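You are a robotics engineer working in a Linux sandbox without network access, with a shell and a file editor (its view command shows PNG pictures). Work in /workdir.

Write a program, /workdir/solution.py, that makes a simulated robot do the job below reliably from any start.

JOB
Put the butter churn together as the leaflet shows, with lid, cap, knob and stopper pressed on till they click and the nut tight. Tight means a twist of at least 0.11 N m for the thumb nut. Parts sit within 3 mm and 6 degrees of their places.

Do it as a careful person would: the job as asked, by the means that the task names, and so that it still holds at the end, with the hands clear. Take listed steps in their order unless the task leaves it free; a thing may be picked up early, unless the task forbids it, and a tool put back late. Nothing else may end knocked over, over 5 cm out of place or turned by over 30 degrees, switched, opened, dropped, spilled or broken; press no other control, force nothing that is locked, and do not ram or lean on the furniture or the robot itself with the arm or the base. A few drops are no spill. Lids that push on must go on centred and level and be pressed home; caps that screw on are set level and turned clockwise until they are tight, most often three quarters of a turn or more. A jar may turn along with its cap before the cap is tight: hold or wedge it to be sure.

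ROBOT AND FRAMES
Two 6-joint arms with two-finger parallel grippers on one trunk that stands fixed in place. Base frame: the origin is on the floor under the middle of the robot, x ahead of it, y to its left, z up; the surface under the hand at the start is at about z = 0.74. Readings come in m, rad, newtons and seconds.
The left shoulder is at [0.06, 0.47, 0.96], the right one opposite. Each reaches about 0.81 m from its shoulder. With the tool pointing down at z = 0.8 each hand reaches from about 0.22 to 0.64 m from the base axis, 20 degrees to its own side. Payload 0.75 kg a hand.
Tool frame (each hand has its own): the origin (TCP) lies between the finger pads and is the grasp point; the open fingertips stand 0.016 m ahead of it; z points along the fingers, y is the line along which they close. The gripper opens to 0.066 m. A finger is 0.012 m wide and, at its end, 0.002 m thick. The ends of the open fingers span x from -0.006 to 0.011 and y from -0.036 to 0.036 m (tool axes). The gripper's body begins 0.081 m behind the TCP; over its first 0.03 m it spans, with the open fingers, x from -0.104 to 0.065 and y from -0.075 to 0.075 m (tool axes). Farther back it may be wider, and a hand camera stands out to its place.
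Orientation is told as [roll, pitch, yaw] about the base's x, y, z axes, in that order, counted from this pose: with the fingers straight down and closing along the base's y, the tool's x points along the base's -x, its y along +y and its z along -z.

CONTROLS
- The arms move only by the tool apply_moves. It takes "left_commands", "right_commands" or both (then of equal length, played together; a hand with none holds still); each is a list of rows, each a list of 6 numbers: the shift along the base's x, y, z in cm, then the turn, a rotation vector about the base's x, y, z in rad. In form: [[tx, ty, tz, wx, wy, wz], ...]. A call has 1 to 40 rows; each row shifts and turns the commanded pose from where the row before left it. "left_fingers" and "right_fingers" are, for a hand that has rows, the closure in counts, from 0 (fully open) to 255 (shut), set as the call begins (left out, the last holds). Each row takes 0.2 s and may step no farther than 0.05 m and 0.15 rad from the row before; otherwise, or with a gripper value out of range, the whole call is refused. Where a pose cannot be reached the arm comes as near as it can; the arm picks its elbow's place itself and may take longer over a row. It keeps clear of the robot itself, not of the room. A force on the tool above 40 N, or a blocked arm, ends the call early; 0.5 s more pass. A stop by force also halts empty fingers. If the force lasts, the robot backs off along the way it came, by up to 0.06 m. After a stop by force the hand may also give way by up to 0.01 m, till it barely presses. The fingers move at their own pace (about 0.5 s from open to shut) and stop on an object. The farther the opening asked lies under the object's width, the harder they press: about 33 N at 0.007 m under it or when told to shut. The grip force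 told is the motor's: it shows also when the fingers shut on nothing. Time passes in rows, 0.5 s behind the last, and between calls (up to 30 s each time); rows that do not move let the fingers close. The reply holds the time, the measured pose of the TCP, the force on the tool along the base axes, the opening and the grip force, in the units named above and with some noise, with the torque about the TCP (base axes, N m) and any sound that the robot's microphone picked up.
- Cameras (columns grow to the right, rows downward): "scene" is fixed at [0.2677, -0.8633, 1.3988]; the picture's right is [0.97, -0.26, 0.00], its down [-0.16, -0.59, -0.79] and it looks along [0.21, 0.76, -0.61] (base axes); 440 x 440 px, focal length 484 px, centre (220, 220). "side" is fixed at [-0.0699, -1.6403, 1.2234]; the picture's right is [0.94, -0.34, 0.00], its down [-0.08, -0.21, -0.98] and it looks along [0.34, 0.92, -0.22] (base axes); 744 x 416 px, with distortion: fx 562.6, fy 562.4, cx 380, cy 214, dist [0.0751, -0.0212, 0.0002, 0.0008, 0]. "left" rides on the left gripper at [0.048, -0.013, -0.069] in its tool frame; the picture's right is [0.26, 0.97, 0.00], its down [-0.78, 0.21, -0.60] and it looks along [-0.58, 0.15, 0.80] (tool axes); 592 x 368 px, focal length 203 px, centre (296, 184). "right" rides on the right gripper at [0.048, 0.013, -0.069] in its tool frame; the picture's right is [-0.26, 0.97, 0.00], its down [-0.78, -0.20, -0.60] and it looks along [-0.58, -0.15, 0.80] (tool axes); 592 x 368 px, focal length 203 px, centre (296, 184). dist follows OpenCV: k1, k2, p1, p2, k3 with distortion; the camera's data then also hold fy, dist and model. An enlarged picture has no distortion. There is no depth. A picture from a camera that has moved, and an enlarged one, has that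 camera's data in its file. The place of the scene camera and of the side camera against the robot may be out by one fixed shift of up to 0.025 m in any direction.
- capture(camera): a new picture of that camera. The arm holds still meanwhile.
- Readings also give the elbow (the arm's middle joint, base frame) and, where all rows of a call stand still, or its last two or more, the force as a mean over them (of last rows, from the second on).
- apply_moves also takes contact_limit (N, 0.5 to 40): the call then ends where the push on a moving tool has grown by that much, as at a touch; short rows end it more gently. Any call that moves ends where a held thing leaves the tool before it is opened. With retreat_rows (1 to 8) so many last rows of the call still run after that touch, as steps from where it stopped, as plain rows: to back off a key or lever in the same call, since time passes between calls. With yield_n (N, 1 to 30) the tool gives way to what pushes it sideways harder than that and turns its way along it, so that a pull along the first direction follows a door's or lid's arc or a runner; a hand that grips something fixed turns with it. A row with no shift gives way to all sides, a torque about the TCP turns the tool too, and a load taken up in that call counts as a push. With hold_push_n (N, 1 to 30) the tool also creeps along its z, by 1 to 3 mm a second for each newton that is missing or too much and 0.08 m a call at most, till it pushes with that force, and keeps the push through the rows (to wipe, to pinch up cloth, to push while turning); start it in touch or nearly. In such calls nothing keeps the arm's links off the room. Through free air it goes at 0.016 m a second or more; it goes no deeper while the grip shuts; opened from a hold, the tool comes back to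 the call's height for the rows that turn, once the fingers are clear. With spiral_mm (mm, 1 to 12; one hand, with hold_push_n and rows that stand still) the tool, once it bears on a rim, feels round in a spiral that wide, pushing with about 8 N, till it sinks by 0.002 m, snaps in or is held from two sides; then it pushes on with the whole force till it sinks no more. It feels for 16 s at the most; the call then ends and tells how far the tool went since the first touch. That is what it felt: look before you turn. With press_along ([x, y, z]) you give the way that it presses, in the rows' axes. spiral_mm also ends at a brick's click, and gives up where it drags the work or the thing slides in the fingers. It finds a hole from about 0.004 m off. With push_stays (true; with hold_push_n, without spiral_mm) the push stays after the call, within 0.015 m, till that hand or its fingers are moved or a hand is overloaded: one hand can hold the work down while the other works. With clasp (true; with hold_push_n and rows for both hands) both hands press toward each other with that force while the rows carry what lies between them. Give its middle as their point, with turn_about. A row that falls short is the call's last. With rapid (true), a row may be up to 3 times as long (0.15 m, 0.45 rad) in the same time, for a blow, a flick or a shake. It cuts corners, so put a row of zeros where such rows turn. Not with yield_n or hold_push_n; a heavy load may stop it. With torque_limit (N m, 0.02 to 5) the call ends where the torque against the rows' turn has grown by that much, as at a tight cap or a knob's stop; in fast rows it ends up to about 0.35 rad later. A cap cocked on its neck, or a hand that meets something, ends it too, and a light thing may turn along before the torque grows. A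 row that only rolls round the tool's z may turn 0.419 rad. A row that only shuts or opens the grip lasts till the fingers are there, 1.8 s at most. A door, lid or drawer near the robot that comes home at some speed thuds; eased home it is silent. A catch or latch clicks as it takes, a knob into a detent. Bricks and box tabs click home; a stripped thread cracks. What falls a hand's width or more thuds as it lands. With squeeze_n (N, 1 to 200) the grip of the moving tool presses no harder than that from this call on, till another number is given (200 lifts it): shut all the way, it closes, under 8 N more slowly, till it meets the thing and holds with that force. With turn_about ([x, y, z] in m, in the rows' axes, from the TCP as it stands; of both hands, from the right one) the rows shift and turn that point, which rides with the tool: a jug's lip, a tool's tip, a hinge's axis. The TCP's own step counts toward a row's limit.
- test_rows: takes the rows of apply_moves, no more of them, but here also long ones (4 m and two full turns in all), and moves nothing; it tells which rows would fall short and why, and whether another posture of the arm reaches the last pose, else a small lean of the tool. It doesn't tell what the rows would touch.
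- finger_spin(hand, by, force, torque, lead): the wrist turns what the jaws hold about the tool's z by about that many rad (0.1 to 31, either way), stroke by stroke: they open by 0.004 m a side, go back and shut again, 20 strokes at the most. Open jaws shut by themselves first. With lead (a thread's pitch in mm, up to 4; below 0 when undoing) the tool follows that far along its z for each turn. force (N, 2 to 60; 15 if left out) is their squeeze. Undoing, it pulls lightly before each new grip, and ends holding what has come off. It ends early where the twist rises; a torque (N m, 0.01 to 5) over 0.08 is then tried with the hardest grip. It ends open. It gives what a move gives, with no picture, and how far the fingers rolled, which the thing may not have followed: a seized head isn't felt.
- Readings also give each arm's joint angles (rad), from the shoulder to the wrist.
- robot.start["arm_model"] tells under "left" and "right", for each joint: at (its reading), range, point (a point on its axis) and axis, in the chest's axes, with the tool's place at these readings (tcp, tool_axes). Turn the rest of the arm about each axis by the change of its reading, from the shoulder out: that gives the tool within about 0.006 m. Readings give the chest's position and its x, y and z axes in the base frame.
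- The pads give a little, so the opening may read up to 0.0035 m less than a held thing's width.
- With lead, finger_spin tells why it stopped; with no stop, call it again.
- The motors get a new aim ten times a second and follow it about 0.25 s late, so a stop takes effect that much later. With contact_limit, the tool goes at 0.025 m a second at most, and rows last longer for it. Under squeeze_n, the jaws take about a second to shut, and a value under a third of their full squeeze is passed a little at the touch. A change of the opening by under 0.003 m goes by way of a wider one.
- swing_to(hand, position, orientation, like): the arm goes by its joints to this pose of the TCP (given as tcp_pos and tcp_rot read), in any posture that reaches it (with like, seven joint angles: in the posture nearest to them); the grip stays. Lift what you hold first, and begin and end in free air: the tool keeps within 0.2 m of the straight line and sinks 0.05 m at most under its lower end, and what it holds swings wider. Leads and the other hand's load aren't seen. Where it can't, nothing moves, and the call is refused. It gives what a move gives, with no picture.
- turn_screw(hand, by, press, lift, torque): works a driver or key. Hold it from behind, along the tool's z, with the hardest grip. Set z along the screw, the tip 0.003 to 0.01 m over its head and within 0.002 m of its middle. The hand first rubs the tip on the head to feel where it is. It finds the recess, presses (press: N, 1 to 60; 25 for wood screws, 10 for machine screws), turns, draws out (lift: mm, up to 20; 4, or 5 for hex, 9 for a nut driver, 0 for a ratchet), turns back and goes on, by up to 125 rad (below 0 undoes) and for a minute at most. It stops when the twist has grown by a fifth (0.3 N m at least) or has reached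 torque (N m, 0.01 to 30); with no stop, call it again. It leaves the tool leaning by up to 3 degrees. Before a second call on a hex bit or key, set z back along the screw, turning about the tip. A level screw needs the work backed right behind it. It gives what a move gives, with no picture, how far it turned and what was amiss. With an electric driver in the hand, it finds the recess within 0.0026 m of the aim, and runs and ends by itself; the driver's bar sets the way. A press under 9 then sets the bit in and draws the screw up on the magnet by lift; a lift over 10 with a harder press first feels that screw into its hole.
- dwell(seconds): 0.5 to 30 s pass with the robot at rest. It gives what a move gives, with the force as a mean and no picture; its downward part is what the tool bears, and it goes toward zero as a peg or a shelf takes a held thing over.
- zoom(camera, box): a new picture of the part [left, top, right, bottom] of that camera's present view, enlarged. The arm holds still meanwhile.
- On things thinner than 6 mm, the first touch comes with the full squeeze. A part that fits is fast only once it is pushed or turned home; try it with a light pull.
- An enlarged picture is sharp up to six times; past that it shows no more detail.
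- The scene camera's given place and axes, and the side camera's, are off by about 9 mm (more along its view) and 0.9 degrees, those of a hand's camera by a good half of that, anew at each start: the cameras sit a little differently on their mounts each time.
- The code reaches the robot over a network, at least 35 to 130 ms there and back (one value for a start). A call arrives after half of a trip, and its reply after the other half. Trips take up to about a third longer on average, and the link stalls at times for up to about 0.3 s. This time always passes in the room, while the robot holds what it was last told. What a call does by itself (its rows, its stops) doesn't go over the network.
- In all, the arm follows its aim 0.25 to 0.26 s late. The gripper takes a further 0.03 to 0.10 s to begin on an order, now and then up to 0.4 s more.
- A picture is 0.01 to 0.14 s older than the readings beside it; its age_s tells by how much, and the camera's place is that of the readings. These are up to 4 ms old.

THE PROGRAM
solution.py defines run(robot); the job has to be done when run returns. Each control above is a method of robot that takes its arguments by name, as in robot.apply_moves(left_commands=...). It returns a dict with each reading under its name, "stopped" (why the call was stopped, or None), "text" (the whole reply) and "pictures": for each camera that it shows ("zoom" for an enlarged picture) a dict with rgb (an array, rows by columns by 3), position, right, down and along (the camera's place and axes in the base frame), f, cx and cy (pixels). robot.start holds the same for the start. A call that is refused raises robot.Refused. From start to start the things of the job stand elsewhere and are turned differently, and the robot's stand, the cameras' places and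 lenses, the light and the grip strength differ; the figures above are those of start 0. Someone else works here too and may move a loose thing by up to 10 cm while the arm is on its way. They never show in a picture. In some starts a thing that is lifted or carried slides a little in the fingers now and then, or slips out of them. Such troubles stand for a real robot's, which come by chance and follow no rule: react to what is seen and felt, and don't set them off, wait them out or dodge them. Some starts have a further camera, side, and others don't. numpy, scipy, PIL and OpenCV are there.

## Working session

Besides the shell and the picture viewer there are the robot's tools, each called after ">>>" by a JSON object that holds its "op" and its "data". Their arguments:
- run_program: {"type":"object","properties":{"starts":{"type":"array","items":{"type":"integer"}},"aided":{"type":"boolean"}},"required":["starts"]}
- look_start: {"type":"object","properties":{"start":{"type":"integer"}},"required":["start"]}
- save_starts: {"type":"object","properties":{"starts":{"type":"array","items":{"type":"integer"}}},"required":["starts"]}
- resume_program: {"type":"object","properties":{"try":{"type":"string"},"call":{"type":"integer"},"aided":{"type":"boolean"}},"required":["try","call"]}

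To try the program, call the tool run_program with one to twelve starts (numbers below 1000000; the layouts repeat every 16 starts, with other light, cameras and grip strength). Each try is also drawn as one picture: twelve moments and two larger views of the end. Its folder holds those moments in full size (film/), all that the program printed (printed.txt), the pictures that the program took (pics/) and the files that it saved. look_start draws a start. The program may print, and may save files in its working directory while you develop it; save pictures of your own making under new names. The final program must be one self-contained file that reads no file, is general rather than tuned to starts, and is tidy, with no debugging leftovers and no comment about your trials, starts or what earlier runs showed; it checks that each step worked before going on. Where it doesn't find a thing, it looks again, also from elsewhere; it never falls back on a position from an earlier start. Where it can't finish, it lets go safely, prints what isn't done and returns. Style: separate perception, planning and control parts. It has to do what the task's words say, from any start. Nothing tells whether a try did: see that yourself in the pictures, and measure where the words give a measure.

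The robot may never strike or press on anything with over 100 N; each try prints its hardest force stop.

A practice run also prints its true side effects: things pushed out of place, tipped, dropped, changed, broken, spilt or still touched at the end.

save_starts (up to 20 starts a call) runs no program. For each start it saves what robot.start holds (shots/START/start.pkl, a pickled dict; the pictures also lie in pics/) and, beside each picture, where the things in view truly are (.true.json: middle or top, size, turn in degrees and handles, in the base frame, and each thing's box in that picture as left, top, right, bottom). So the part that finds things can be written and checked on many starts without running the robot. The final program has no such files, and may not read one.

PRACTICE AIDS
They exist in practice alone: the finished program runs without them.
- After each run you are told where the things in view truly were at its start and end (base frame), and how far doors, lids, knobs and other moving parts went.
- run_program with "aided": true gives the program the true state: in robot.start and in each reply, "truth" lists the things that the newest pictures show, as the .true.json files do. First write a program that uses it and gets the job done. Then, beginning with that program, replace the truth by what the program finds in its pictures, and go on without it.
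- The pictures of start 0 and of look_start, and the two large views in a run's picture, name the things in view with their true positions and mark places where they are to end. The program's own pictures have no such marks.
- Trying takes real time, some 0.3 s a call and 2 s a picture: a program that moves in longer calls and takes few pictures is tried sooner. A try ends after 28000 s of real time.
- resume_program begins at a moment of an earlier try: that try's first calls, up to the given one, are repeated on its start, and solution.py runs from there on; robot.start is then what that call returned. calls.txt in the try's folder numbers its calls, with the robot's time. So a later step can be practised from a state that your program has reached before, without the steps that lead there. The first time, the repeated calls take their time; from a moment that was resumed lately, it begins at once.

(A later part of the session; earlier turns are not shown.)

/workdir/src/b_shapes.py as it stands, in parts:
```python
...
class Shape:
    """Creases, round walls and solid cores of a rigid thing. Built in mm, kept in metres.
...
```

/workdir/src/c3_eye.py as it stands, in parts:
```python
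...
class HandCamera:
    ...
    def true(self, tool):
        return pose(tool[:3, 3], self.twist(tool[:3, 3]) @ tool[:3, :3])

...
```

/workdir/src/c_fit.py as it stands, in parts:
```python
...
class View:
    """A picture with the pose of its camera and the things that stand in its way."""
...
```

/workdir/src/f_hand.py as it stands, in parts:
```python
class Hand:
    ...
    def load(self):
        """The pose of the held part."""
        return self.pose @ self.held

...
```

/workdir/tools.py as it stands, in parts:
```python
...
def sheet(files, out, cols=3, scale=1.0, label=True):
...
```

```bash
cd /workdir && cat src/e_control.py src/f_hand.py
```

```text
# =============================================================================
# Control
# =============================================================================

class Setback(Exception):
    """A step has not worked."""


class Arm:
    """One arm with its soft, sticking joints.

    A joint comes to rest off its command by its sag under gravity and by a dead
    band on the side it came from. Paths are commanded that much ahead, and what
    still differs is trimmed away by the readings.
    """

    STIFFNESS = np.array([43.0, 265.0, 227.0, 10.4, 37.0, 10.4])

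    def __init__(self, robot, hand):
        self.robot, self.hand = robot, hand
        self.body = Kinematics(robot.start, hand)
        self.take(robot.start)
        self.start_afresh()

    def take(self, reply):
        key = self.hand + "_"
        self.q = self.body.joints_of(reply[key + "joint angles"])
        self.notice(pose(reply[key + "tcp_pos"],
                         Rotation.from_euler("xyz", reply[key + "tcp_rot"]).as_matrix() @ TOOL_DOWN))
        self.width = reply[key + "grip_width"]
        self.force = np.array(reply.get(key + "mean force", reply[key + "contact_force"]))
        self.moment = np.array(reply[key + "moment"])
        self.reply = reply
        return reply

    def notice(self, tool):
        q = self.body.solve(tool)
        self.tool, self.q = tool, self.q if q is None else q

    def joints_for(self, tool):
        q = self.body.solve(tool)
        if q is None:
            raise Setback(f"the {self.hand} arm cannot reach that far")
        return q

    def start_afresh(self):
        """Takes the robot's command, which it does not tell, to be what holds the arm where it is."""
        self.way = np.zeros(6)
        self.shift, self.twist = np.zeros(3), np.eye(3)
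        self.command = self.command_for(self.q)

    def sag_and_band(self, q):
        axes, places, tool = self.body.chain(q)
        weights = ((1.9, places[2], 2), (9.0, places[3], 3), (4.3, carry(tool, [-0.02, 0, -0.133]), 6))
        load = sum(weight * np.sum(np.cross(point - places, -Z) * axes, axis=1) * (np.arange(6) < joints)
                   for weight, point, joints in weights)
        return (-load * [0, 0.0038, 0.0017, 0.012, 0.009, 0],
                np.abs(load) * [0, 0.0017, 0.0017, 0, 0, 0] + [0.0019, 0.0085, 0, 0.0017, 0.0038, 0.002])

    def command_for(self, q, push=None):
        sag, band = self.sag_and_band(q)
        ahead = q + sag + self.way * band
        if push is not None:
            ahead += self.body.jacobian(q).T @ push / self.STIFFNESS
        ahead[2] = max(ahead[2], self.body.crook + 0.05)
        command = self.body.forward(ahead)
        return pose(command[:3, 3] + self.shift, command[:3, :3] @ self.twist)

    def play(self, commands, opening=None, **options):
        """Sends commanded poses as rows; too long a step is split."""
        rows = []
        for command in commands:
            shift = command[:3, 3] - self.command[:3, 3]
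            twist = turn_vector(command[:3, :3] @ self.command[:3, :3].T)
            count = int(max(norm(shift) / 0.048, norm(twist) / 0.145)) + 1
            rows += [[float(v) for v in np.r_[shift * 100, twist] / count]] * count
            self.command = command
        if opening is not None:
            options[self.hand + "_fingers"] = int(np.clip(round(255 * (1 - opening / FULL_OPENING)), 0, 255))
        for first in range(0, len(rows), 40):
            self.take(self.robot.apply_moves(**{self.hand + "_commands": rows[first:first + 40]}, **options))
            if self.reply["stopped"]:
                self.start_afresh()
                self.command = self.tool.copy()
                break
        return self.reply

    def follow(self, joints, **options):
        commands, last = [], self.q
        for q in joints:
            moving = np.abs(q - last) > 0.0007
            self.way = np.where(moving, np.sign(q - last), self.way)
            last = np.where(moving, q, last)
            commands.append(self.command_for(q))
        return self.play(commands, **options)

    def line(self, start, goal, pace):
        distance, angle = gap(start, goal)
        count = int(max(distance / pace, angle / min(0.12, 8 * pace))) + 1
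        shares = np.arange(1, count + 1) / count
        shares = np.r_[0.3 / count, shares[:-1], 1 - 0.4 / count, 1 - 0.12 / count, 1]
        return [self.joints_for(between(start, goal, share)) for share in shares]

    def move(self, *goals, pace=0.03, **options):
        joints, start = [], self.tool
        for goal in goals:
            joints += self.line(start, goal, pace)
            start = goal
        return self.follow(joints, **options)

    def learn(self, goal, gain):
        self.shift += gain * (goal[:3, 3] - self.tool[:3, 3])
        self.twist = self.twist @ turn(gain * turn_vector(self.tool[:3, :3].T @ goal[:3, :3]))

    def ease_in(self, goal, onward=-Z, run_up=0.008):
        """Backs off and runs onto the goal, so that no joint has to break loose on the last millimetres."""
        q, behind = self.joints_for(goal), self.joints_for(shifted(goal, -onward * run_up))
        way = np.where(q - behind < -0.002, -1.0, 1.0)
        behind = q - way * np.maximum(np.abs(q - behind), [0.004, 0.012, 0.01, 0.006, 0.008, 0.008])
        self.way = -way
        back = self.command_for(behind)
        self.way = way
        end = self.command_for(q)
        self.play([back] * 2 + [between(back, end, share) for share in (0.35, 0.6, 0.8, 0.93, 1, 1)])
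        self.learn(goal, 0.55)

    def relax(self):
        """Commands the place where the arm is, which takes the load off what it leans on."""
        self.way = np.zeros(6)
        end = self.command_for(self.q)
        self.play([between(self.command, end, share) for share in (0.3, 0.6, 0.85, 1)])

    def press(self, force, rows=6, hold=2):
        """Bears down from where the arm is; each joint is commanded ahead by its share of the load."""
        q, push = self.q.copy(), np.r_[0, 0, -force, 0, 0, 0]
        rates = np.linalg.solve(self.body.jacobian(q), np.r_[-Z, 0, 0, 0])
        self.way = np.where(np.abs(rates) > 0.3, np.sign(rates), 0)
        end = self.command_for(q, push)
        return self.play([between(self.command, end, k / rows) for k in range(1, rows + 1)] + [end] * hold)

    def grip(self, opening, rows=4, **options):
        return self.play([self.command] * rows, opening, **options)


class Hand:
    """An arm with its camera and what it holds: looking, picking up, lining up and setting down."""

    def __init__(self, robot, name, room):
        self.name, self.room = name, room
        self.arm = Arm(robot, name)
        self.body = self.arm.body
        self.camera = HandCamera(robot, self.arm)
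        self.side = np.sign(self.body.shoulder[1])
        self.part, self.held = None, None

    @property
    def pose(self):
        return self.camera.hand

    @property
    def load(self):
        """The pose of the held part."""
        return self.pose @ self.held

    def can_reach(self, hand, slack=0.015):
        return self.body.solve(self.camera.as_read(hand), slack) is not None

    def move(self, *hands, pace=0.008, **options):
        return self.arm.move(*map(self.camera.as_read, hands), pace=pace, **options)

    def ease_in(self, hand, onward=-Z):
        self.arm.ease_in(self.camera.as_read(hand), onward)

    def travel(self, hand, without=(), opening=None):
        goal = self.camera.as_read(hand)
        self.arm.joints_for(goal)
        points = [HAND_BODY, finger_points(max(self.arm.width, opening or 0))[::2]]
        if self.part:
            points.append(carry(self.held, self.part.hull))
        joints = route(self.body, self.room, self.arm.tool, goal, np.vstack(points), without)
        if joints is None:
            raise Setback("there is no clear way")
        before = joints[-2] if len(joints) > 1 else self.arm.q
        ending = [before + share * (joints[-1] - before) for share in (0.6, 0.88, 1)]
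        self.arm.follow([(2 * self.arm.q + joints[0]) / 3] + joints[:-1] + ending, opening=opening)
        if self.arm.reply["stopped"]:
            raise Setback("the arm was stopped on its way")
        self.arm.learn(goal, 0.25)

    def park(self):
        self.travel(pose((0.3, 0.47 * self.side, 1.02), tool_rotation(0)))

    def calibrate(self):
        sights = []
        for opening in (0.016, 0.04, FULL_OPENING):
            self.arm.grip(opening)
            sights = self.camera.finger_views() + sights
        return self.camera.calibrate(sights)

    # ---- picking up ----

    def opening_for(self, part):
        return min(FULL_OPENING, max(part.width + 0.022, 0.036))

    def grips(self, part, frame):
        """The ways to take a part, as (cost, grip), cheapest first."""
        found = []
        spins = np.arange(0, 360, 15) * DEG if part.turns is None else part.turns
        for spin, lean in itertools.product(spins, np.arange(-80, 81, 10) * DEG):
            grip = grip_pose(part, spin, lean, 0.0 if part.name == "nut" and lean == 0 else FINGERTIP[0])
            hand = frame @ grip
            slant = angle_between(hand[:3, 2], -Z)
            q = self.body.solve(self.camera.as_read(hand), 0.02)
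            if slant > 1.0 or q is None or not self.can_reach(shifted(hand, Z * 0.03)):
                continue
            cost = 2 * abs(lean) + 0.5 * (lean != 0) + 0.5 * slant + 0.12 * abs(q[5]) + 0.3 * abs(q[3])
            found.append((cost + 3 * abs(hand[2, 1]) + 35 * max(0.0, 0.045 - self.body.slack(hand)), grip))
        return sorted(found, key=lambda option: option[0])

    def best_grip(self, part, frame):
        best = (np.inf, None)
        for cost, grip in self.grips(part, frame):
            if cost > best[0]:
                break
            hand = frame @ grip
            way_in = [hand @ pose(-Z * back) for back in (0, 0.025, self.standoff(part, frame, grip))]
            space = min(self.room.hand_clearance(h, self.opening_for(part), [part.name]) for h in way_in)
            cost += 60 * max(0.0, 0.016 - space)
            if space > 0.003 and cost < best[0] and self.can_reach(way_in[-1]):
                best = (cost, grip)
        return best

    def standoff(self, part, frame, grip, gap_left=0.028):
        """How far back along the fingers the tips are clear of the part."""
        return FINGERTIP[2] - carry(inverse(grip), part.hull)[:, 2].min() + gap_left

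    def sight(self, part, radius, loose=False):
        """Measures a part that lies where the room has it, give or take the radius."""
        frame = self.room.places[part.name]
        guesses = [frame]
        if loose and part.period:
            guesses = [frame @ spun(a) for a in np.arange(-3, 4) * 2.5 * DEG]
        depths = np.array([-12, -6, 0, 6, 12] if loose else [-3, 0, 3]) * MM
        fit = self.camera.locate(part.shape, guesses, radius, depths=depths)
        log('sight', part.name, f'{fit.score:.2f} {fit.colour:.2f}', fmt(fit.frame), f'v{DEV["n"]}')  #dev
        if fit.merit < 0.25:
            raise Setback(f"the {part.name} is not where it was")
        if angle_between(fit.frame[:3, 2], Z) < 7 * DEG:
            self.camera.level(fit, 1.0 if part.size > 0.05 else 0.5)
        self.room.places[part.name] = fit.frame
        return fit.frame

    def pick(self, part):
        frame, opening = self.room.places[part.name], self.opening_for(part)
        _, grip = self.best_grip(part, frame)
        self.travel(frame @ grip @ pose(-Z * self.standoff(part, frame, grip)), opening=FULL_OPENING)
        frame = self.sight(part, 0.03, loose=True)
        _, grip = self.best_grip(part, frame)
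        if grip is None:
            raise Setback(f"the {self.name} hand cannot take the {part.name}")
        near = pose(-Z * self.standoff(part, frame, grip, 0.008))
        self.travel(frame @ grip @ near, opening=opening)
        frame = self.sight(part, 0.008)
        self.move(frame @ grip @ near, frame @ grip @ pose(-Z * 0.004))
        for _ in range(5):
            frame = self.sight(part, 0.005)
            miss = carry(inverse(frame @ grip) @ self.pose, FINGERTIP) - FINGERTIP
            log('  miss', miss * 1e3, round(gap(frame @ grip, self.pose)[1] / DEG, 1))  #dev
            if np.all(np.abs(miss) < np.array([1.0, 1.5, 1.3]) * MM):
                break
            self.ease_in(frame @ grip, self.pose[:3, 2])
        self.part, self.held = part, inverse(self.pose) @ frame
        del self.room.places[part.name]
        self.arm.grip(part.width + 0.008, 2)
        self.arm.grip(0.0, 5)
        log('  gripped', self.arm.width, self.arm.reply[self.name + '_grip_force'], fmt(self.held))  #dev
        self.move(shifted(self.pose, Z * 0.025), pace=0.005)
        self.check_load(0.008)

    def check_load(self, radius=0.005):
        """Measures how the part sits in the fingers."""
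        part = self.part
        fit = self.camera.locate(part.shape, [self.load], radius, (5 * MM, 0.1, 0.1), np.array([-3, 0, 3]) * MM)
        self.held = inverse(fit.hand) @ fit.frame
        log('  load', f'{fit.score:.2f} {fit.colour:.2f}', fmt(self.held), self.arm.width, f'v{DEV["n"]}')  #dev

    # ---- setting down ----

    def hand_for(self, frame, free_spin=None):
        """The hand's pose that puts the held part in a frame; a round part keeps its present turn."""
        if self.part.period == 0 if free_spin is None else free_spin:
            frame = pose(frame[:3, 3], turn_onto(self.load[:3, 2], frame[:3, 2]) @ self.load[:3, :3])
        return frame @ inverse(self.held)

    def placing(self, frames, lift=0.03, without=()):
        """Of the frames the part may be put in, the one that suits the arm best."""
        best = (np.inf, None)
        for frame in frames:
            hand = frame @ inverse(self.held)
            q = self.body.solve(self.camera.as_read(hand), 0.02)
            if q is None or not self.can_reach(shifted(hand, Z * lift)):
                continue
            space = self.room.hand_clearance(hand, self.part.width + 0.012, without)
            cost = 0.3 * abs(q[5]) + abs(q[3]) + abs(q[4] - 1.4) * 0.5 + 200 * max(0.0, 0.008 - space)
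            if space > 0 and cost < best[0]:
                best = (cost, frame)
        if best[1] is None:
            raise Setback(f"the {self.name} hand cannot set the {self.part.name} down")
        return best[1]

    def lower(self, depth, pace=0.003):
        """Goes straight down; gives the distance by which the hand was held up."""
        goal = shifted(self.pose, -Z * depth)
        self.move(goal, pace=pace)
        log('  lower', round(depth * 1e3, 1), (self.pose[:3, 3] - goal[:3, 3]) * 1e3, self.arm.force)  #dev
        return self.pose[2, 3] - goal[2, 3]

    def let_go(self, rise=0.02):
        part, frame = self.part, self.load
        self.arm.relax()
        self.arm.grip(part.width + 0.010)
        self.part = None
        self.room.places[part.name] = frame
        back = self.standoff(part, frame, inverse(self.held), rise)
        self.move(self.pose @ pose(-Z * back))

    def set_down(self, spot):
        frame = self.placing([spun(a, (*spot, TABLE)) for a in np.arange(0, 360, 15) * DEG])
        self.travel(shifted(frame, Z * 0.025) @ inverse(self.held))
        self.check_load()
        self.move(self.hand_for(shifted(frame, Z * 0.015)))
        for depth in (0.02, 0.008, 0.008):
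            if self.lower(depth) > 0.0035:
                break
        self.let_go()
```

```bash
cd /workdir && cat src/dev.py job1.py dv.py tools.py calib.py; cat runs/017_start5/log.txt | head -40; ls runs/017_start5 runs/017_start0
```

```text
import pickle, time, os
np.set_printoptions(suppress=True, linewidth=200, precision=2)
LOG=open('log.txt','w') if os.path.exists('.link') else None
DEV={'n':0,'robot':None,'truth':{},'t':0,'calls':0}
def log(*a): print(f"[{DEV['calls']} {DEV['t']:.0f}s]",*a,file=LOG,flush=True)
class Spy:
    def __init__(s,r): s.r=r; s.start=r.start; s.Refused=r.Refused; DEV['robot']=s; s.note(r.start)
    def note(s,x):
        for t in x.get('truth',[]): DEV['truth'][t['name'].split()[-1]]=t
        DEV['t']=x.get('time',DEV['t'])
        return x
    def __getattr__(s,k):
        f=getattr(s.r,k)
        def g(**kw):
            x=s.note(f(**kw)); DEV['calls']+=1
            extra={a:b for a,b in x.items() if not a.startswith(('left_','right_','chest')) and a not in('time','text','pictures','truth','taken','stops so far') and b is not None and 'joints allow' not in a and 'times;' not in a and not a.startswith('stopped in')}
            if extra: log('  >',k,extra)
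            return x
        return g
def truth_pose(name):
    t=DEV['truth'][name]; yaw=t.get('yaw',0)*DEG; p=np.array([*t['centre'][:2],t['foot_top_z'][0]])
    if name=='wheel': p[:2]-=.0153*np.array([np.cos(yaw),np.sin(yaw)])
    return spun(yaw,p)
def TR(*names):
    for n in names:
        t=DEV['truth'].get(n)
        if t: log('   truth',n,t['centre'],t.get('yaw'),'tilt',t['tilt'],t['foot_top_z'])
def SHOW(view,shape,fit):
    DEV['n']+=1; im=(255*(view.rgb/255.)**.8).astype(np.uint8)
    _,px,n=view.edges(shape,fit.frame)
    for p,m in zip(px,n):
        t=np.array([m[1],-m[0]])*1.2
        cv2.line(im,tuple(((p-t)*16).round().astype(int)),tuple(((p+t)*16).round().astype(int)),(255,0,255),1,cv2.LINE_AA,4)
    cv2.putText(im,f"{DEV['n']} c{DEV['calls']} s{fit.score:.2f} c{fit.colour:.2f} n{fit.count}",(4,im.shape[0]-6),0,.6,(255,255,0),2)
    if LOG:
        cv2.imwrite(f"v{DEV['n']:03d}.jpg",im[...,::-1])
        if DEV.get('keep'): pickle.dump((view.rgb,view.f,view.centre,view.camera,view.screens and [(s.__dict__,f) for s,f in view.screens],shape.__dict__,fit.frame,fit.score),open(f"v{DEV['n']:03d}.pkl",'wb'))
def fmt(T): return f"{(T[:3,3]*1e3).round(1)} tilt {angle_between(T[:3,2]*np.sign(T[2,2]),Z)/DEG:.1f} yaw {heading(T[:3,0])/DEG:.1f}"

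def refresh(room,*names):
    DEV['robot'].capture(camera='scene')
    for n in names: room.places[n]=truth_pose(n)


def run(robot):
    robot=Spy(robot); DEV['keep']=True
    room=Room(); H={h:Hand(robot,h,room) for h in ('left','right')}
    for n in PARTS: room.places[n]=truth_pose(n)
    for h in H.values(): h.park()
    for h in H.values(): h.calibrate()
    def choose(n): return min(H.values(),key=lambda h:h.best_grip(PARTS[n],room.places[n])[0])
    h=choose('jar'); h.pick(PARTS['jar']); TR('jar'); h.set_down((.29,0)); h.sight(PARTS['jar'],.015); TR('jar'); h.park()
    for n in ('gear','cap','wheel','nut','knob','stopper','lid','paddle'):
        h=choose(n); o=H['left' if h.name=='right' else 'right']; log('=====',n,h.name)
        try: h.pick(PARTS[n])
        except Setback as e:
            log(e); h.camera.view(); room.places[n]=truth_pose(n); START[n]=room.places[n][:2,3]; h.pick(PARTS[n])
        TR(n)
        # show it to the other camera
        for ht in (0.,1.0):
            T=pose((.33,h.side*(.06 if h.part.size<.05 else .12),1.0 if n!='paddle' else 1.04),tool_rotation(-h.side*1.3,ht,0 if n!='lid' else 0)); h.travel(T); h.check_load()
            c=carry(h.load,h.part.middle)
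            R=tool_rotation(h.side*1.35,.95); al=R@o.camera.mount[:3,2]; d=.13 if h.part.size<.05 else .17
            cam=c-unit(al+R[:,0]*.25)*d; Tn=pose(cam-R@o.camera.mount[:3,3],R)
            if not o.can_reach(Tn): log('no reach'); continue
            o.arm.move(Tn)
            DEV['n']+=1; v=o.camera.view(carry(h.load,h.part.hull),.008); cv2.imwrite(f"side_{n}_{ht}.png",v.rgb[...,::-1])
            pickle.dump((v.rgb,v.f,v.centre,v.camera,h.load,h.pose,h.arm.width),open(f"side_{n}_{ht}.pkl",'wb'))
            o.arm.move(shifted(Tn,Y*o.side*.12))
        o.arm.move(pose((0.3, 0.47 * o.side, 1.02), tool_rotation(0)))
        if n=='paddle': break
        h.set_down(truth_pose0[n][:2,3] if False else START[n]); TR(n); h.park()
_run=run
def run(robot):
    global START
    START={t['name'].split()[-1]:t['centre'][:2] for t in robot.start['truth']}
    _run(robot)
import pickle,sys,glob,json,time
for f in ('src/a_geometry.py','src/b_shapes.py','src/c_fit.py','src/c2_search.py','calib_shapes.py'): exec(open(f).read())
from tools import sheet
np.set_printoptions(suppress=True,precision=2,linewidth=200)
def draw(view,items,k=1,crop=None,gam=.8):
    im=(255*(view.rgb/255.)**gam).astype(np.uint8); im=cv2.resize(im,None,fx=k,fy=k,interpolation=cv2.INTER_CUBIC); allp=[]
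    for (shape,frame),col in zip(items,[(255,0,255),(0,255,255),(255,255,0),(255,0,0)]):
        _,px,n=view.edges(shape,frame); allp.append(px)
        for p,m in zip(px,n):
            t=np.array([m[1],-m[0]])*1.5; p=(p+.5)*k-.5
            cv2.line(im,tuple(((p-t)*16).round().astype(int)),tuple(((p+t)*16).round().astype(int)),col,1,cv2.LINE_AA,4)
    if crop and len(allp[0]):
        c=(allp[0].min(0)+allp[0].max(0))/2*k; M=np.float32([[1,0,int(crop/2-c[0])],[0,1,int(crop/2-c[1])]]); im=cv2.warpAffine(im,M,(crop,crop))
    return im
def truth_pose(name,t):
    yaw=t.get('yaw',0)*DEG; p=np.array([*t['centre'][:2],t['foot_top_z'][0]])
    if name=='wheel': p[:2]-=.0153*np.array([np.cos(yaw),np.sin(yaw)])
    return spun(yaw,p)
import sys, numpy as np
from PIL import Image, ImageDraw
def sheet(files, out, cols=3, scale=1.0, label=True):
    ims=[Image.open(f).convert('RGB') if isinstance(f,str) else Image.fromarray(f) for f in files]
    ims=[i.resize((int(i.width*scale),int(i.height*scale)),Image.LANCZOS) for i in ims]
    w=max(i.width for i in ims); h=max(i.height for i in ims)
    rows=(len(ims)+cols-1)//cols
    S=Image.new('RGB',(w*cols,h*rows))
    for k,i in enumerate(ims):
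        if label:
            d=ImageDraw.Draw(i); t=files[k].split('/')[-1] if isinstance(files[k],str) else str(k)
            if isinstance(files[k],str) and files[k].startswith('shots'): t=files[k].split('/')[1]+' '+t
            d.rectangle([0,0,6*len(t)+4,12],fill=(0,0,0)); d.text((2,0),t,fill=(255,255,0))
        S.paste(i,((k%cols)*w,(k//cols)*h))
    S.save(out)
if __name__=='__main__':
    sheet(sys.argv[4:], sys.argv[1], int(sys.argv[2]), float(sys.argv[3]))

def plot(panels,out,w=600,h=300,cols=3):
    import cv2
    ims=[]
    for title,ys in panels:
        im=np.full((h,w,3),255,np.uint8); ys=[np.asarray(y,float) for y in ys]; lo=min(y.min() for y in ys); hi=max(y.max() for y in ys)+1e-9
        for y,c in zip(ys,[(0,0,0),(255,0,0),(0,160,0),(0,0,255),(200,0,200),(0,180,180),(230,140,0)]):
            P=np.c_[np.linspace(5,w-5,len(y)),h-10-(y-lo)/(hi-lo)*(h-30)].astype(np.int32); cv2.polylines(im,[P],False,c,1,cv2.LINE_AA)
            for p in P: cv2.circle(im,tuple(int(v) for v in p),2,c,-1)
        cv2.putText(im,f'{title} [{lo:.2f},{hi:.2f}]',(30,14),0,.5,(0,0,0)); cv2.rectangle(im,(0,0),(w-1,h-1),(0,0,0)); ims.append(im)
    sheet(ims,out,cols,1,False)
exec(open('dv.py').read())
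from scipy.spatial import cKDTree
def bundle(n,d,items,free,widths=(.5,.35,.25,.2,.15,.12,.1,.1),prior=1.0,show=True):
    """items: list of [view, frame]"""
    d=dict(d); d0=dict(d)
    for w in widths:
        S=mk(n,d); P=[mk(n,{**d,k:d[k]+.02}) for k in free]
        N=np.eye(len(free))/prior**2; g=np.array([(d0[k]-d[k])/prior**2 for k in free]); back=[]; sc=[]
        for it in items:
            view,frame=it
            pts,px,nr=view.edges(S,frame)
            if len(pts)<10: back.append(None); continue
            scale=view.scale(carry(frame,pts.mean(0))); sig=max(.7,w*MM*scale)
            off,st=view.steps(px,nr,max(.8,sig*4/7)); found=np.sum(px*nr,1)[:,None]+off
            mis,rates=edge_misses(view,frame,pts,nr,found)
            lk=st*np.exp(-.5*(mis/sig)**2); W=lk/(lk.sum(1,keepdims=True)+.15)/sig**2; sc.append(lk.max(1).mean())
            eye=carry(inverse(frame),view.eye); J=[]
            for Q in P:
                q=Q.outline(eye)[0]; dist,j=cKDTree(q).query(pts); dp=(q[j]-pts)*(dist<.045*MM)[:,None]/.02
                J.append(np.sum(rates[:,:3]*dp,1))
            J=np.array(J).T; ws=W.sum(1)[:,None]; wm=(W*mis).sum(1)
            A=rates.T@(rates*ws)+np.diag(1/np.array([.005]*3+[.05]*3)**2); B=rates.T@(J*ws); a=rates.T@wm
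            Ai=np.linalg.inv(A); N+=J.T@(J*ws)-B.T@Ai@B; g+=J.T@wm-B.T@Ai@a; back.append((Ai,B,a))
        s=np.linalg.solve(N,g)*1.0
        for k,v in zip(free,s): d[k]+=v
        for it,b in zip(items,back):
            if b: st=b[0]@(b[2]-b[1]@s); it[1]=it[1]@pose(st[:3],turn(st[3:]))
    sd=np.sqrt(np.diag(np.linalg.inv(N)))
    if show: print(n,np.round(sc,2),'\n  ',', '.join(f'{k}={d[k]:.2f}±{e:.2f}' for k,e in zip(free,sd)))
    return d
[11 16s] calib left 0.78 [-8.93 -1.97  4.76] [-0.33 -0.09 -0.16]
[20 22s] calib right 0.8 [-10.98  -2.96   2.37] [ 0.18 -0.35 -0.07]
[22 28s] sight jar 0.53 0.03 [402.2 -64.6 740.1] tilt 2.4 yaw 85.3 v1
[24 30s] sight jar 0.55 0.01 [398.6 -68.1 734.3] tilt 1.0 yaw 85.7 v2
[26 33s] sight jar 0.51 0.00 [400.1 -65.8 738.5] tilt 1.4 yaw 93.3 v3
[26 33s]   miss [-8.17 -2.78  1.06] 7.9
[28 36s] sight jar 0.55 0.00 [396.5 -65.8 736.7] tilt 0.8 yaw 89.6 v4
[28 36s]   miss [3.9  1.39 2.11] 3.8
[30 38s] sight jar 0.56 0.00 [398.6 -65.7 737.3] tilt 0.2 yaw 95.5 v5
[30 38s]   miss [-3.69  0.34  1.16] 6.0
[32 40s] sight jar 0.47 0.00 [398.6 -65.8 739.5] tilt 1.9 yaw 91.1 v6
runs/017_start0:
calls.txt
film
film.png
log.txt
pics
printed.txt
side_cap_0.0.pkl
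side_cap_0.0.png
side_cap_1.0.pkl
side_cap_1.0.png
side_gear_0.0.pkl
side_gear_0.0.png
side_gear_1.0.pkl
side_gear_1.0.png
side_knob_0.0.pkl
side_knob_0.0.png
side_knob_1.0.pkl
side_knob_1.0.png
side_lid_0.0.pkl
side_lid_0.0.png
side_lid_1.0.pkl
side_lid_1.0.png
side_nut_0.0.pkl
side_nut_0.0.png
side_nut_1.0.pkl
side_nut_1.0.png
side_paddle_0.0.pkl
side_paddle_0.0.png
side_paddle_1.0.pkl
side_paddle_1.0.png
side_stopper_0.0.pkl
side_stopper_0.0.png
side_stopper_1.0.pkl
side_stopper_1.0.png
side_wheel_0.0.pkl
side_wheel_0.0.png
side_wheel_1.0.pkl
side_wheel_1.0.png
solution.py
v001.jpg
v001.pkl
v002.jpg
v002.pkl
v003.jpg
v003.pkl
v004.jpg
v004.pkl
v005.jpg
v005.pkl
v006.jpg
v006.pkl
v007.jpg
v007.pkl
v008.jpg
v008.pkl
v009.jpg
v009.pkl
v010.jpg
v010.pkl
v011.jpg
v011.pkl
v012.jpg
v012.pkl
v013.jpg
v013.pkl
v014.jpg
v014.pkl
v015.jpg
v015.pkl
v016.jpg
v016.pkl
v017.jpg
v017.pkl
v019.jpg
v019.pkl
v021.jpg
v021.pkl
v022.jpg
v022.pkl
v023.jpg
v023.pkl
v024.jpg
v024.pkl
v025.jpg
v025.pkl
v026.jpg
v026.pkl
v027.jpg
v027.pkl
v029.jpg
v029.pkl
v031.jpg
v031.pkl
v032.jpg
v032.pkl
v033.jpg
v033.pkl
v034.jpg
v034.pkl
v035.jpg
v035.pkl
v036.jpg
v036.pkl
v037.jpg
v037.pkl
v038.jpg
v038.pkl
v039.jpg
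v039.pkl
v040.jpg
v040.pkl
v042.jpg
v042.pkl
v044.jpg
v044.pkl
v045.jpg
v045.pkl
v046.jpg
v046.pkl
v047.jpg
v047.pkl
v048.jpg
v048.pkl
v049.jpg
v049.pkl
v050.jpg
v050.pkl
v052.jpg
v052.pkl
v054.jpg
v054.pkl
v055.jpg
v055.pkl
v056.jpg
v056.pkl
v057.jpg
v057.pkl
v058.jpg
v058.pkl
v059.jpg
v059.pkl
v060.jpg
v060.pkl
v061.jpg
v061.pkl
v063.jpg
v063.pkl
v065.jpg
v065.pkl
v066.jpg
v066.pkl
v067.jpg
v067.pkl
v068.jpg
v068.pkl
v069.jpg
v069.pkl
v070.jpg
v070.pkl
v071.jpg
v071.pkl
v072.jpg
v072.pkl
v074.jpg
v074.pkl
v076.jpg
v076.pkl
v077.jpg
v077.pkl
v078.jpg
v078.pkl
v079.jpg
v079.pkl
v080.jpg
v080.pkl
v081.jpg
v081.pkl
v082.jpg
v082.pkl
v083.jpg
v083.pkl
v085.jpg
v085.pkl
v087.jpg
v087.pkl
v088.jpg
v088.pkl
v089.jpg
v089.pkl
v090.jpg
v090.pkl
v091.jpg
v091.pkl
v092.jpg
v092.pkl
v093.jpg
v093.pkl
v095.jpg
v095.pkl

runs/017_start5:
calls.txt
film
film.png
log.txt
pics
printed.txt
solution.py
v001.jpg
v001.pkl
v002.jpg
v002.pkl
v003.jpg
v003.pkl
v004.jpg
v004.pkl
v005.jpg
v005.pkl
v006.jpg
v006.pkl
```

```bash
cd /workdir && python3 tools.py tmp/a.png 4 0.7 runs/017_start0/side_*.png && python3 tools.py tmp/b.png 3 0.8 runs/017_start5/v00*.jpg; ls runs/017_start5/pics; ls pics start0/pics
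```

```text
000_left.json
000_left.png
000_right.json
000_right.png
000_scene.json
000_scene.png
000_side.json
000_side.png
005_left.json
005_left.png
006_zoom.json
006_zoom.png
009_left.json
009_left.png
010_zoom.json
010_zoom.png
012_left.json
012_left.png
013_zoom.json
013_zoom.png
016_right.json
016_right.png
017_zoom.json
017_zoom.png
019_right.json
019_right.png
020_zoom.json
020_zoom.png
022_right.json
022_right.png
023_zoom.json
023_zoom.png
026_zoom.json
026_zoom.png
028_zoom.json
028_zoom.png
030_zoom.json
030_zoom.png
033_zoom.json
033_zoom.png
035_zoom.json
035_zoom.png
037_zoom.json
037_zoom.png
pics:

start0/pics:
000_left.json
000_left.png
000_right.json
000_right.png
000_scene.json
000_scene.png
000_side.json
000_side.png
```

View /workdir/tmp/a.png

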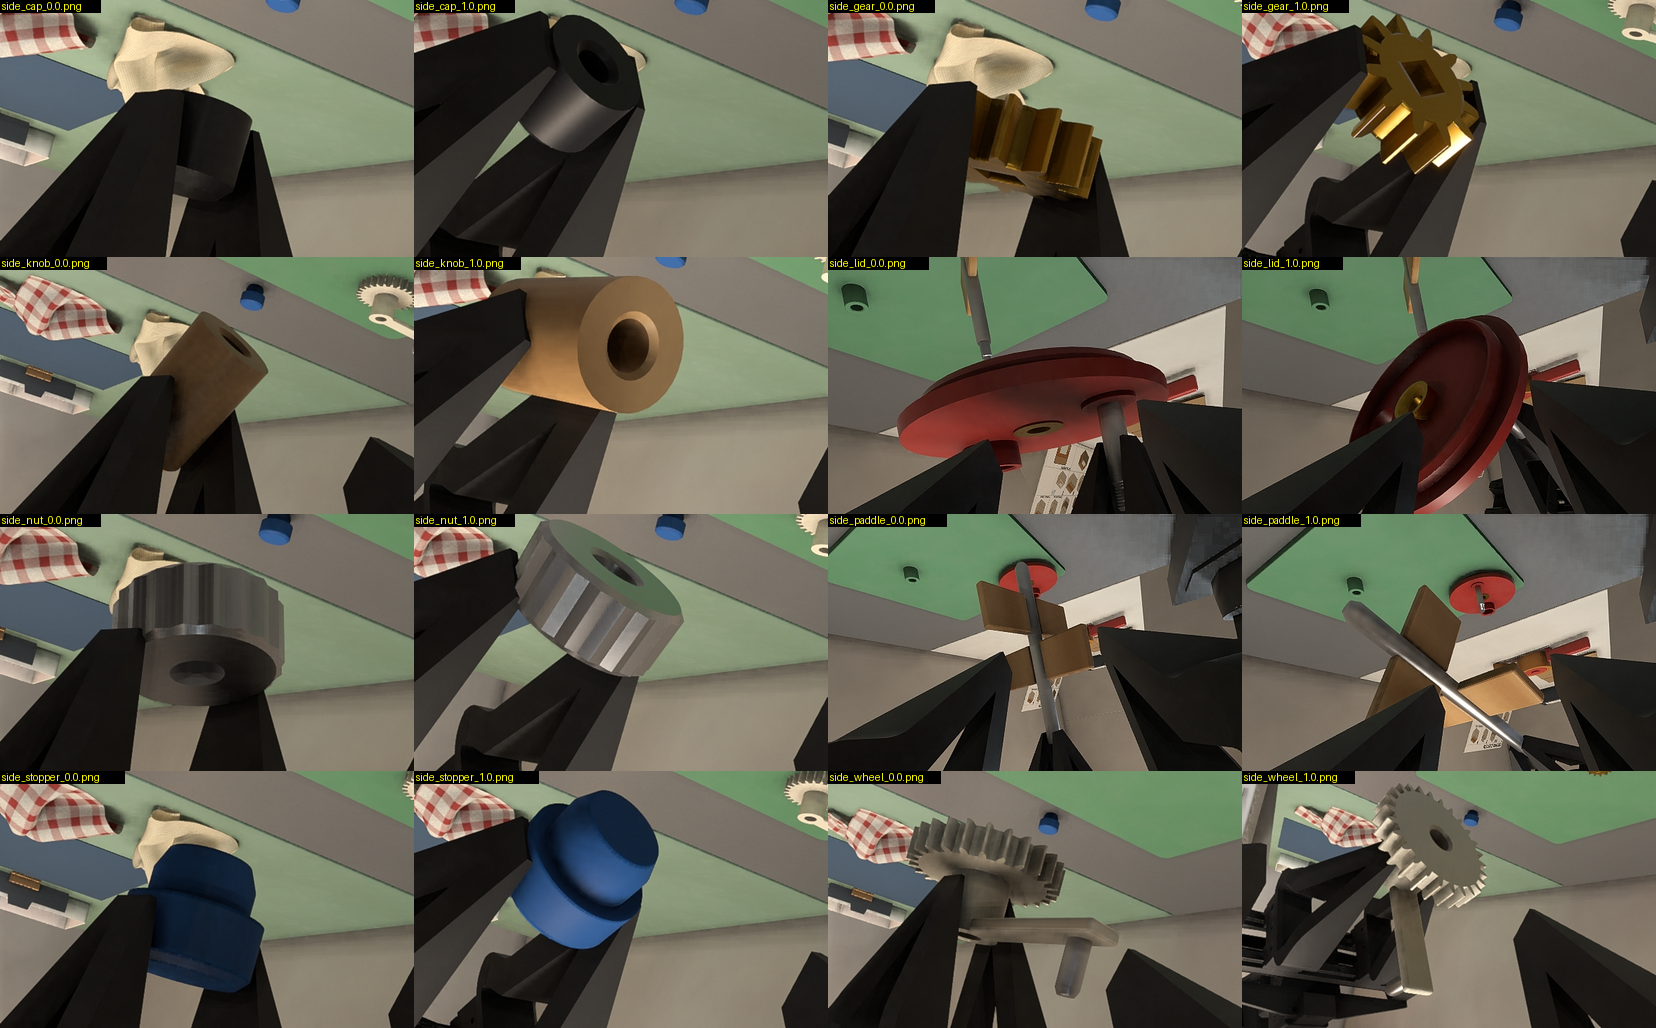

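View /workdir/tmp/b.png

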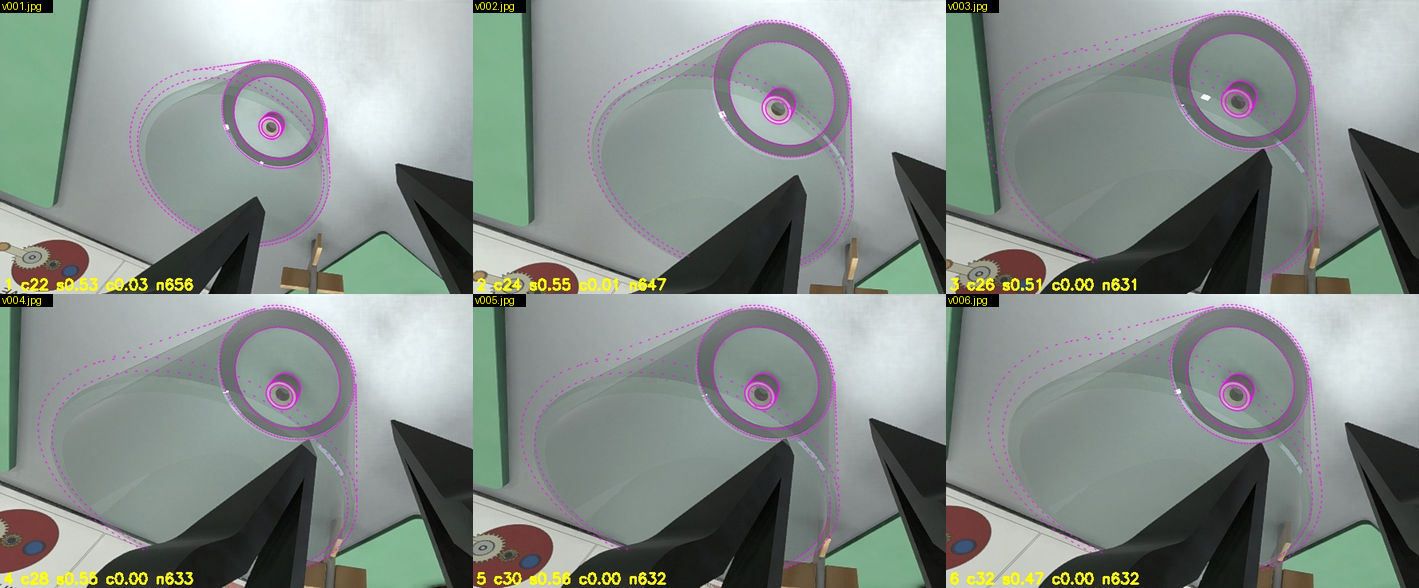

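```bash
cd /workdir && grep -n "jar" runs/017_start0/log.txt | head -30; cat > ld.py <<'E'
exec(open('calib.py').read())
def load_v(path):
    rgb,f,c,cam,screens,sd,frame,score=pickle.load(open(path,'rb'))
    def sh(d):
        s=Shape(); s.__dict__.update(d); return s
    v=View({'rgb':rgb,'f':f,'cx':c[0]+.5,'cy':c[1]+.5},cam,[(sh(d),F) for d,F in (screens or [])])
    return v,sh(sd),frame,score
E
python3 - <<'E'
exec(open('/workdir/ld.py').read())
import json
t=[x for x in json.load(open('shots/0/pics/000_scene.true.json')) ] 
print(t if not isinstance(t[0],dict) else [ {k:v for k,v in x.items() if k!='box'} for x in t if 'jar' in x['name'] or 'paddle' in x['name'] or 'lid' in x['name']])
ims=[]
for p in ['runs/017_start5/v001.pkl','runs/017_start5/v004.pkl','runs/017_start0/v001.pkl','runs/017_start0/v004.pkl']:
    v,s,F,sc=load_v(p)
    g=v.rgb.astype(float); g=np.clip((g-np.percentile(g,15))/(np.percentile(g,85)-np.percentile(g,15))*200+20,0,255).astype(np.uint8)
    ims.append(cv2.resize(g,None,fx=1.4,fy=1.4,interpolation=cv2.INTER_CUBIC))
sheet(ims,'tmp/a.png',2)
E
```

```text
3:[22 28s] sight jar 0.80 0.80 [429.3 -16.3 738.8] tilt 3.1 yaw 174.7 v1
4:[24 29s] sight jar 0.75 0.79 [437.6 -21.8 741.1] tilt 0.1 yaw 176.0 v2
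5:[26 32s] sight jar 0.65 0.79 [436.9 -22.2 741.4] tilt 0.6 yaw 173.1 v3
7:[28 34s] sight jar 0.70 0.77 [438.1 -21.5 742.5] tilt 0.4 yaw 175.5 v4
9:[30 37s] sight jar 0.75 0.78 [437.7 -22.  742.3] tilt 0.4 yaw 177.7 v5
11:[32 39s] sight jar 0.72 0.79 [437.  -22.2 741.8] tilt 0.1 yaw 176.1 v6
13:[34 42s] sight jar 0.28 0.81 [437.  -21.5 741. ] tilt 0.7 yaw -165.8 v7
17:[39 49s]    truth jar [0.434, -0.029, 0.815] 175.0 tilt 2 [0.748, 0.882]
20:[47 63s] sight jar 0.79 0.79 [287.2  -2.3 741.9] tilt 0.3 yaw 131.0 v10
21:[47 63s]    truth jar [0.288, -0.002, 0.805] 118.0 tilt 0 [0.74, 0.87]
['time_s', 'things']
```

View /workdir/tmp/a.png

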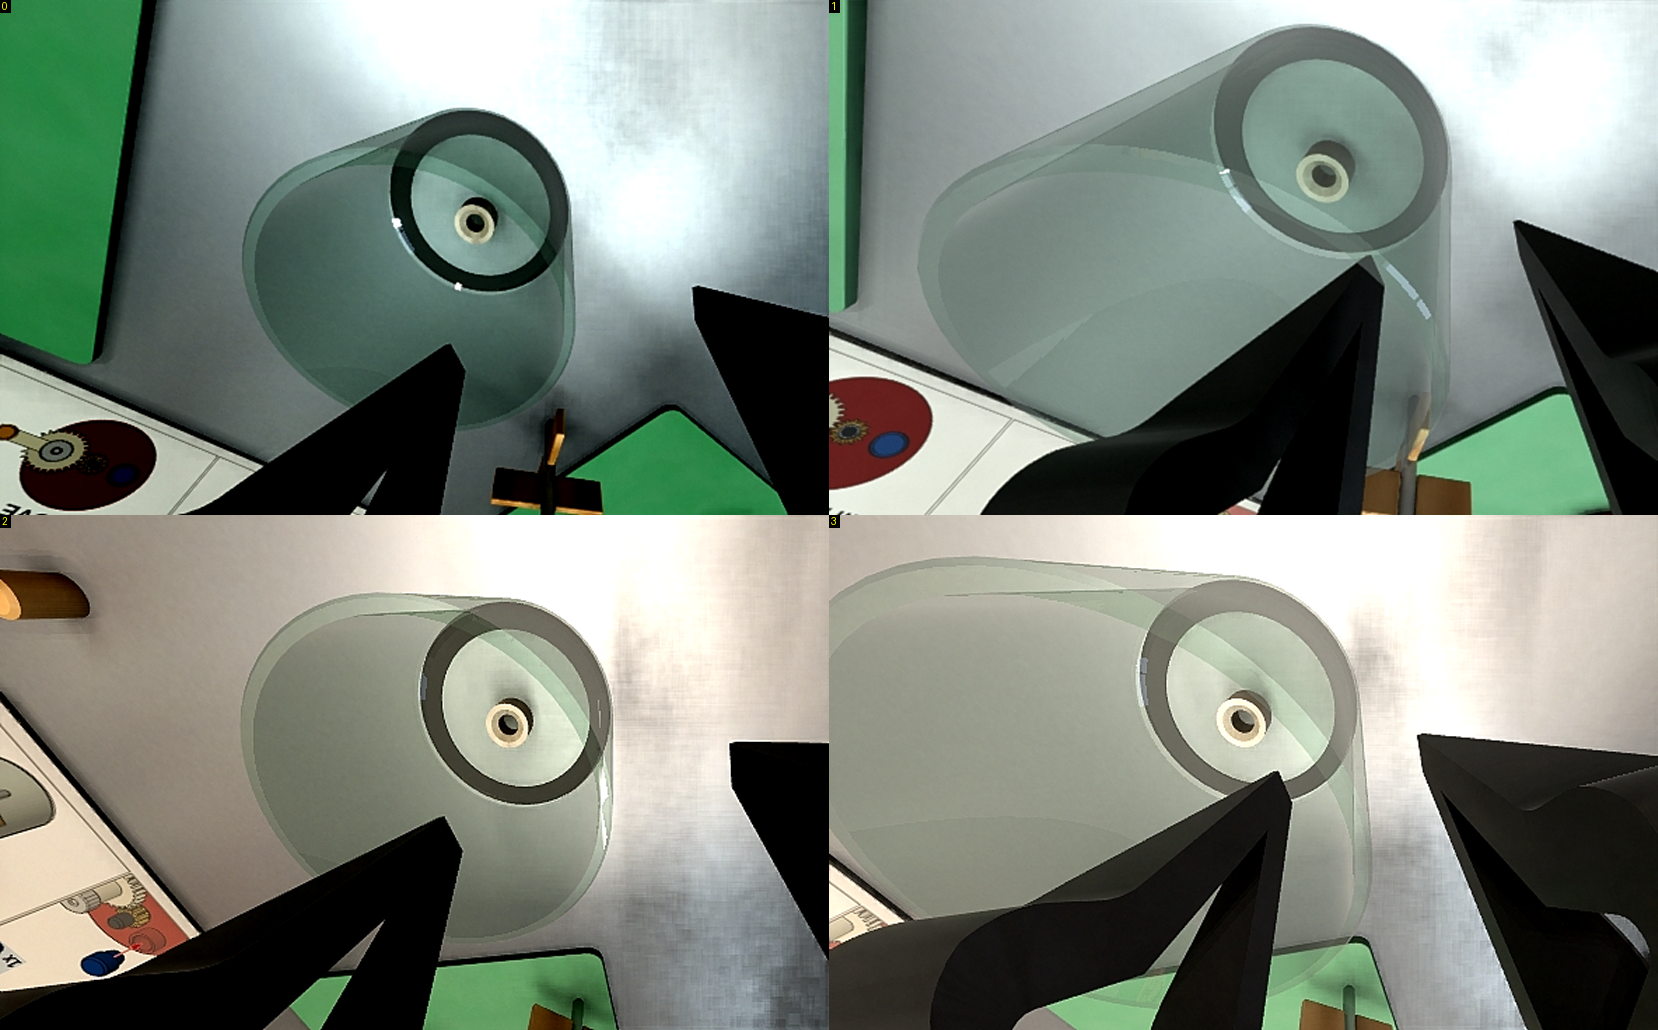

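```bash
cd /workdir && python3 - <<'E'
import json,glob
import collections
D=collections.defaultdict(list)
for s in range(16):
    seen={}
    for f in glob.glob(f'shots/{s}/pics/*.true.json'):
        for t in json.load(open(f))['things']: seen[t['name']]=t
    if s==0: print(seen[[k for k in seen if 'jar' in k][0]])
    for n,t in seen.items():
        D[n].append((s,t.get('size'),t.get('foot_top_z')))
for n in D:
    if any(k in n for k in('jar','paddle','lid','wheel','gear','cap','knob','nut','stopper')):
        print(n,[(s,tuple(round(v*1e3) for v in z)) for s,z,f in D[n]])
E
```

```text
{'name': 'churn jar', 'centre': [0.438, -0.024, 0.805], 'size': [0.111, 0.111, 0.13], 'yaw': 177.0, 'tilt': 0, 'foot_top_z': [0.74, 0.87], 'box': [137, 86, 257, 204]}
churn jar [(0, (111, 111, 130)), (1, (111, 111, 130)), (2, (111, 111, 130)), (3, (111, 111, 130)), (4, (111, 111, 130)), (5, (111, 111, 130)), (6, (111, 111, 130)), (7, (111, 111, 130)), (8, (111, 111, 130)), (9, (111, 111, 130)), (10, (111, 111, 130)), (11, (111, 111, 130)), (12, (111, 111, 130)), (13, (111, 111, 130)), (14, (111, 111, 130)), (15, (111, 111, 130))]
churn paddle [(0, (82, 82, 148)), (1, (82, 82, 148)), (2, (82, 82, 148)), (3, (82, 82, 148)), (4, (82, 82, 148)), (5, (82, 82, 148)), (6, (82, 82, 148)), (7, (82, 82, 148)), (8, (82, 82, 148)), (9, (82, 82, 148)), (10, (82, 82, 148)), (11, (82, 82, 148)), (12, (82, 82, 148)), (13, (82, 82, 148)), (14, (82, 82, 148)), (15, (82, 82, 148))]
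small gear [(0, (27, 27, 10)), (1, (27, 27, 10)), (2, (27, 27, 10)), (3, (27, 27, 10)), (4, (27, 27, 10)), (5, (27, 27, 10)), (6, (27, 27, 10)), (7, (27, 27, 10)), (8, (27, 27, 10)), (9, (27, 27, 10)), (10, (27, 27, 10)), (11, (27, 27, 10)), (12, (27, 27, 10)), (13, (27, 27, 10)), (14, (27, 27, 10)), (15, (27, 27, 10))]
crank wheel [(0, (86, 55, 46)), (1, (86, 55, 46)), (2, (86, 55, 46)), (3, (86, 55, 46)), (4, (86, 55, 46)), (5, (86, 55, 46)), (6, (86, 55, 46)), (7, (86, 55, 46)), (8, (86, 55, 46)), (9, (86, 55, 46)), (10, (86, 55, 46)), (11, (86, 55, 46)), (12, (86, 55, 46)), (13, (86, 55, 46)), (14, (86, 55, 46)), (15, (86, 55, 46))]
churn lid [(0, (116, 116, 58)), (1, (116, 116, 58)), (2, (116, 116, 58)), (3, (116, 116, 58)), (4, (116, 116, 58)), (5, (116, 116, 58)), (6, (116, 116, 58)), (7, (116, 116, 58)), (8, (116, 116, 58)), (9, (116, 116, 58)), (10, (116, 116, 58)), (11, (116, 116, 58)), (12, (116, 116, 58)), (13, (116, 116, 58)), (14, (116, 116, 58)), (15, (116, 116, 58))]
shaft cap [(0, (16, 16, 13)), (1, (16, 16, 13)), (2, (16, 16, 13)), (3, (16, 16, 13)), (4, (16, 16, 13)), (5, (16, 16, 13)), (6, (16, 16, 13)), (7, (16, 16, 13)), (8, (16, 16, 13)), (9, (16, 16, 13)), (10, (16, 16, 13)), (11, (16, 16, 13)), (12, (16, 16, 13)), (13, (16, 16, 13)), (14, (16, 16, 13)), (15, (16, 16, 13))]
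thumb nut [(0, (27, 26, 12)), (1, (27, 26, 12)), (2, (27, 26, 12)), (3, (27, 26, 12)), (4, (27, 26, 12)), (5, (27, 26, 12)), (6, (27, 26, 12)), (7, (27, 26, 12)), (8, (27, 26, 12)), (9, (27, 26, 12)), (10, (27, 26, 12)), (11, (27, 26, 12)), (12, (27, 26, 12)), (13, (27, 26, 12)), (14, (27, 26, 12)), (15, (27, 26, 12))]
crank knob [(0, (19, 19, 32)), (1, (19, 19, 32)), (2, (19, 19, 32)), (3, (19, 19, 32)), (4, (19, 19, 32)), (5, (19, 19, 32)), (6, (19, 19, 32)), (7, (19, 19, 32)), (8, (19, 19, 32)), (9, (19, 19, 32)), (10, (19, 19, 32)), (11, (19, 19, 32)), (12, (19, 19, 32)), (13, (19, 19, 32)), (14, (19, 19, 32)), (15, (19, 19, 32))]
filler stopper [(0, (26, 26, 22)), (1, (26, 26, 22)), (2, (26, 26, 22)), (3, (26, 26, 22)), (4, (26, 26, 22)), (5, (26, 26, 22)), (6, (26, 26, 22)), (7, (26, 26, 22)), (8, (26, 26, 22)), (9, (26, 26, 22)), (10, (26, 26, 22)), (11, (26, 26, 22)), (12, (26, 26, 22)), (13, (26, 26, 22)), (14, (26, 26, 22)), (15, (26, 26, 22))]
```

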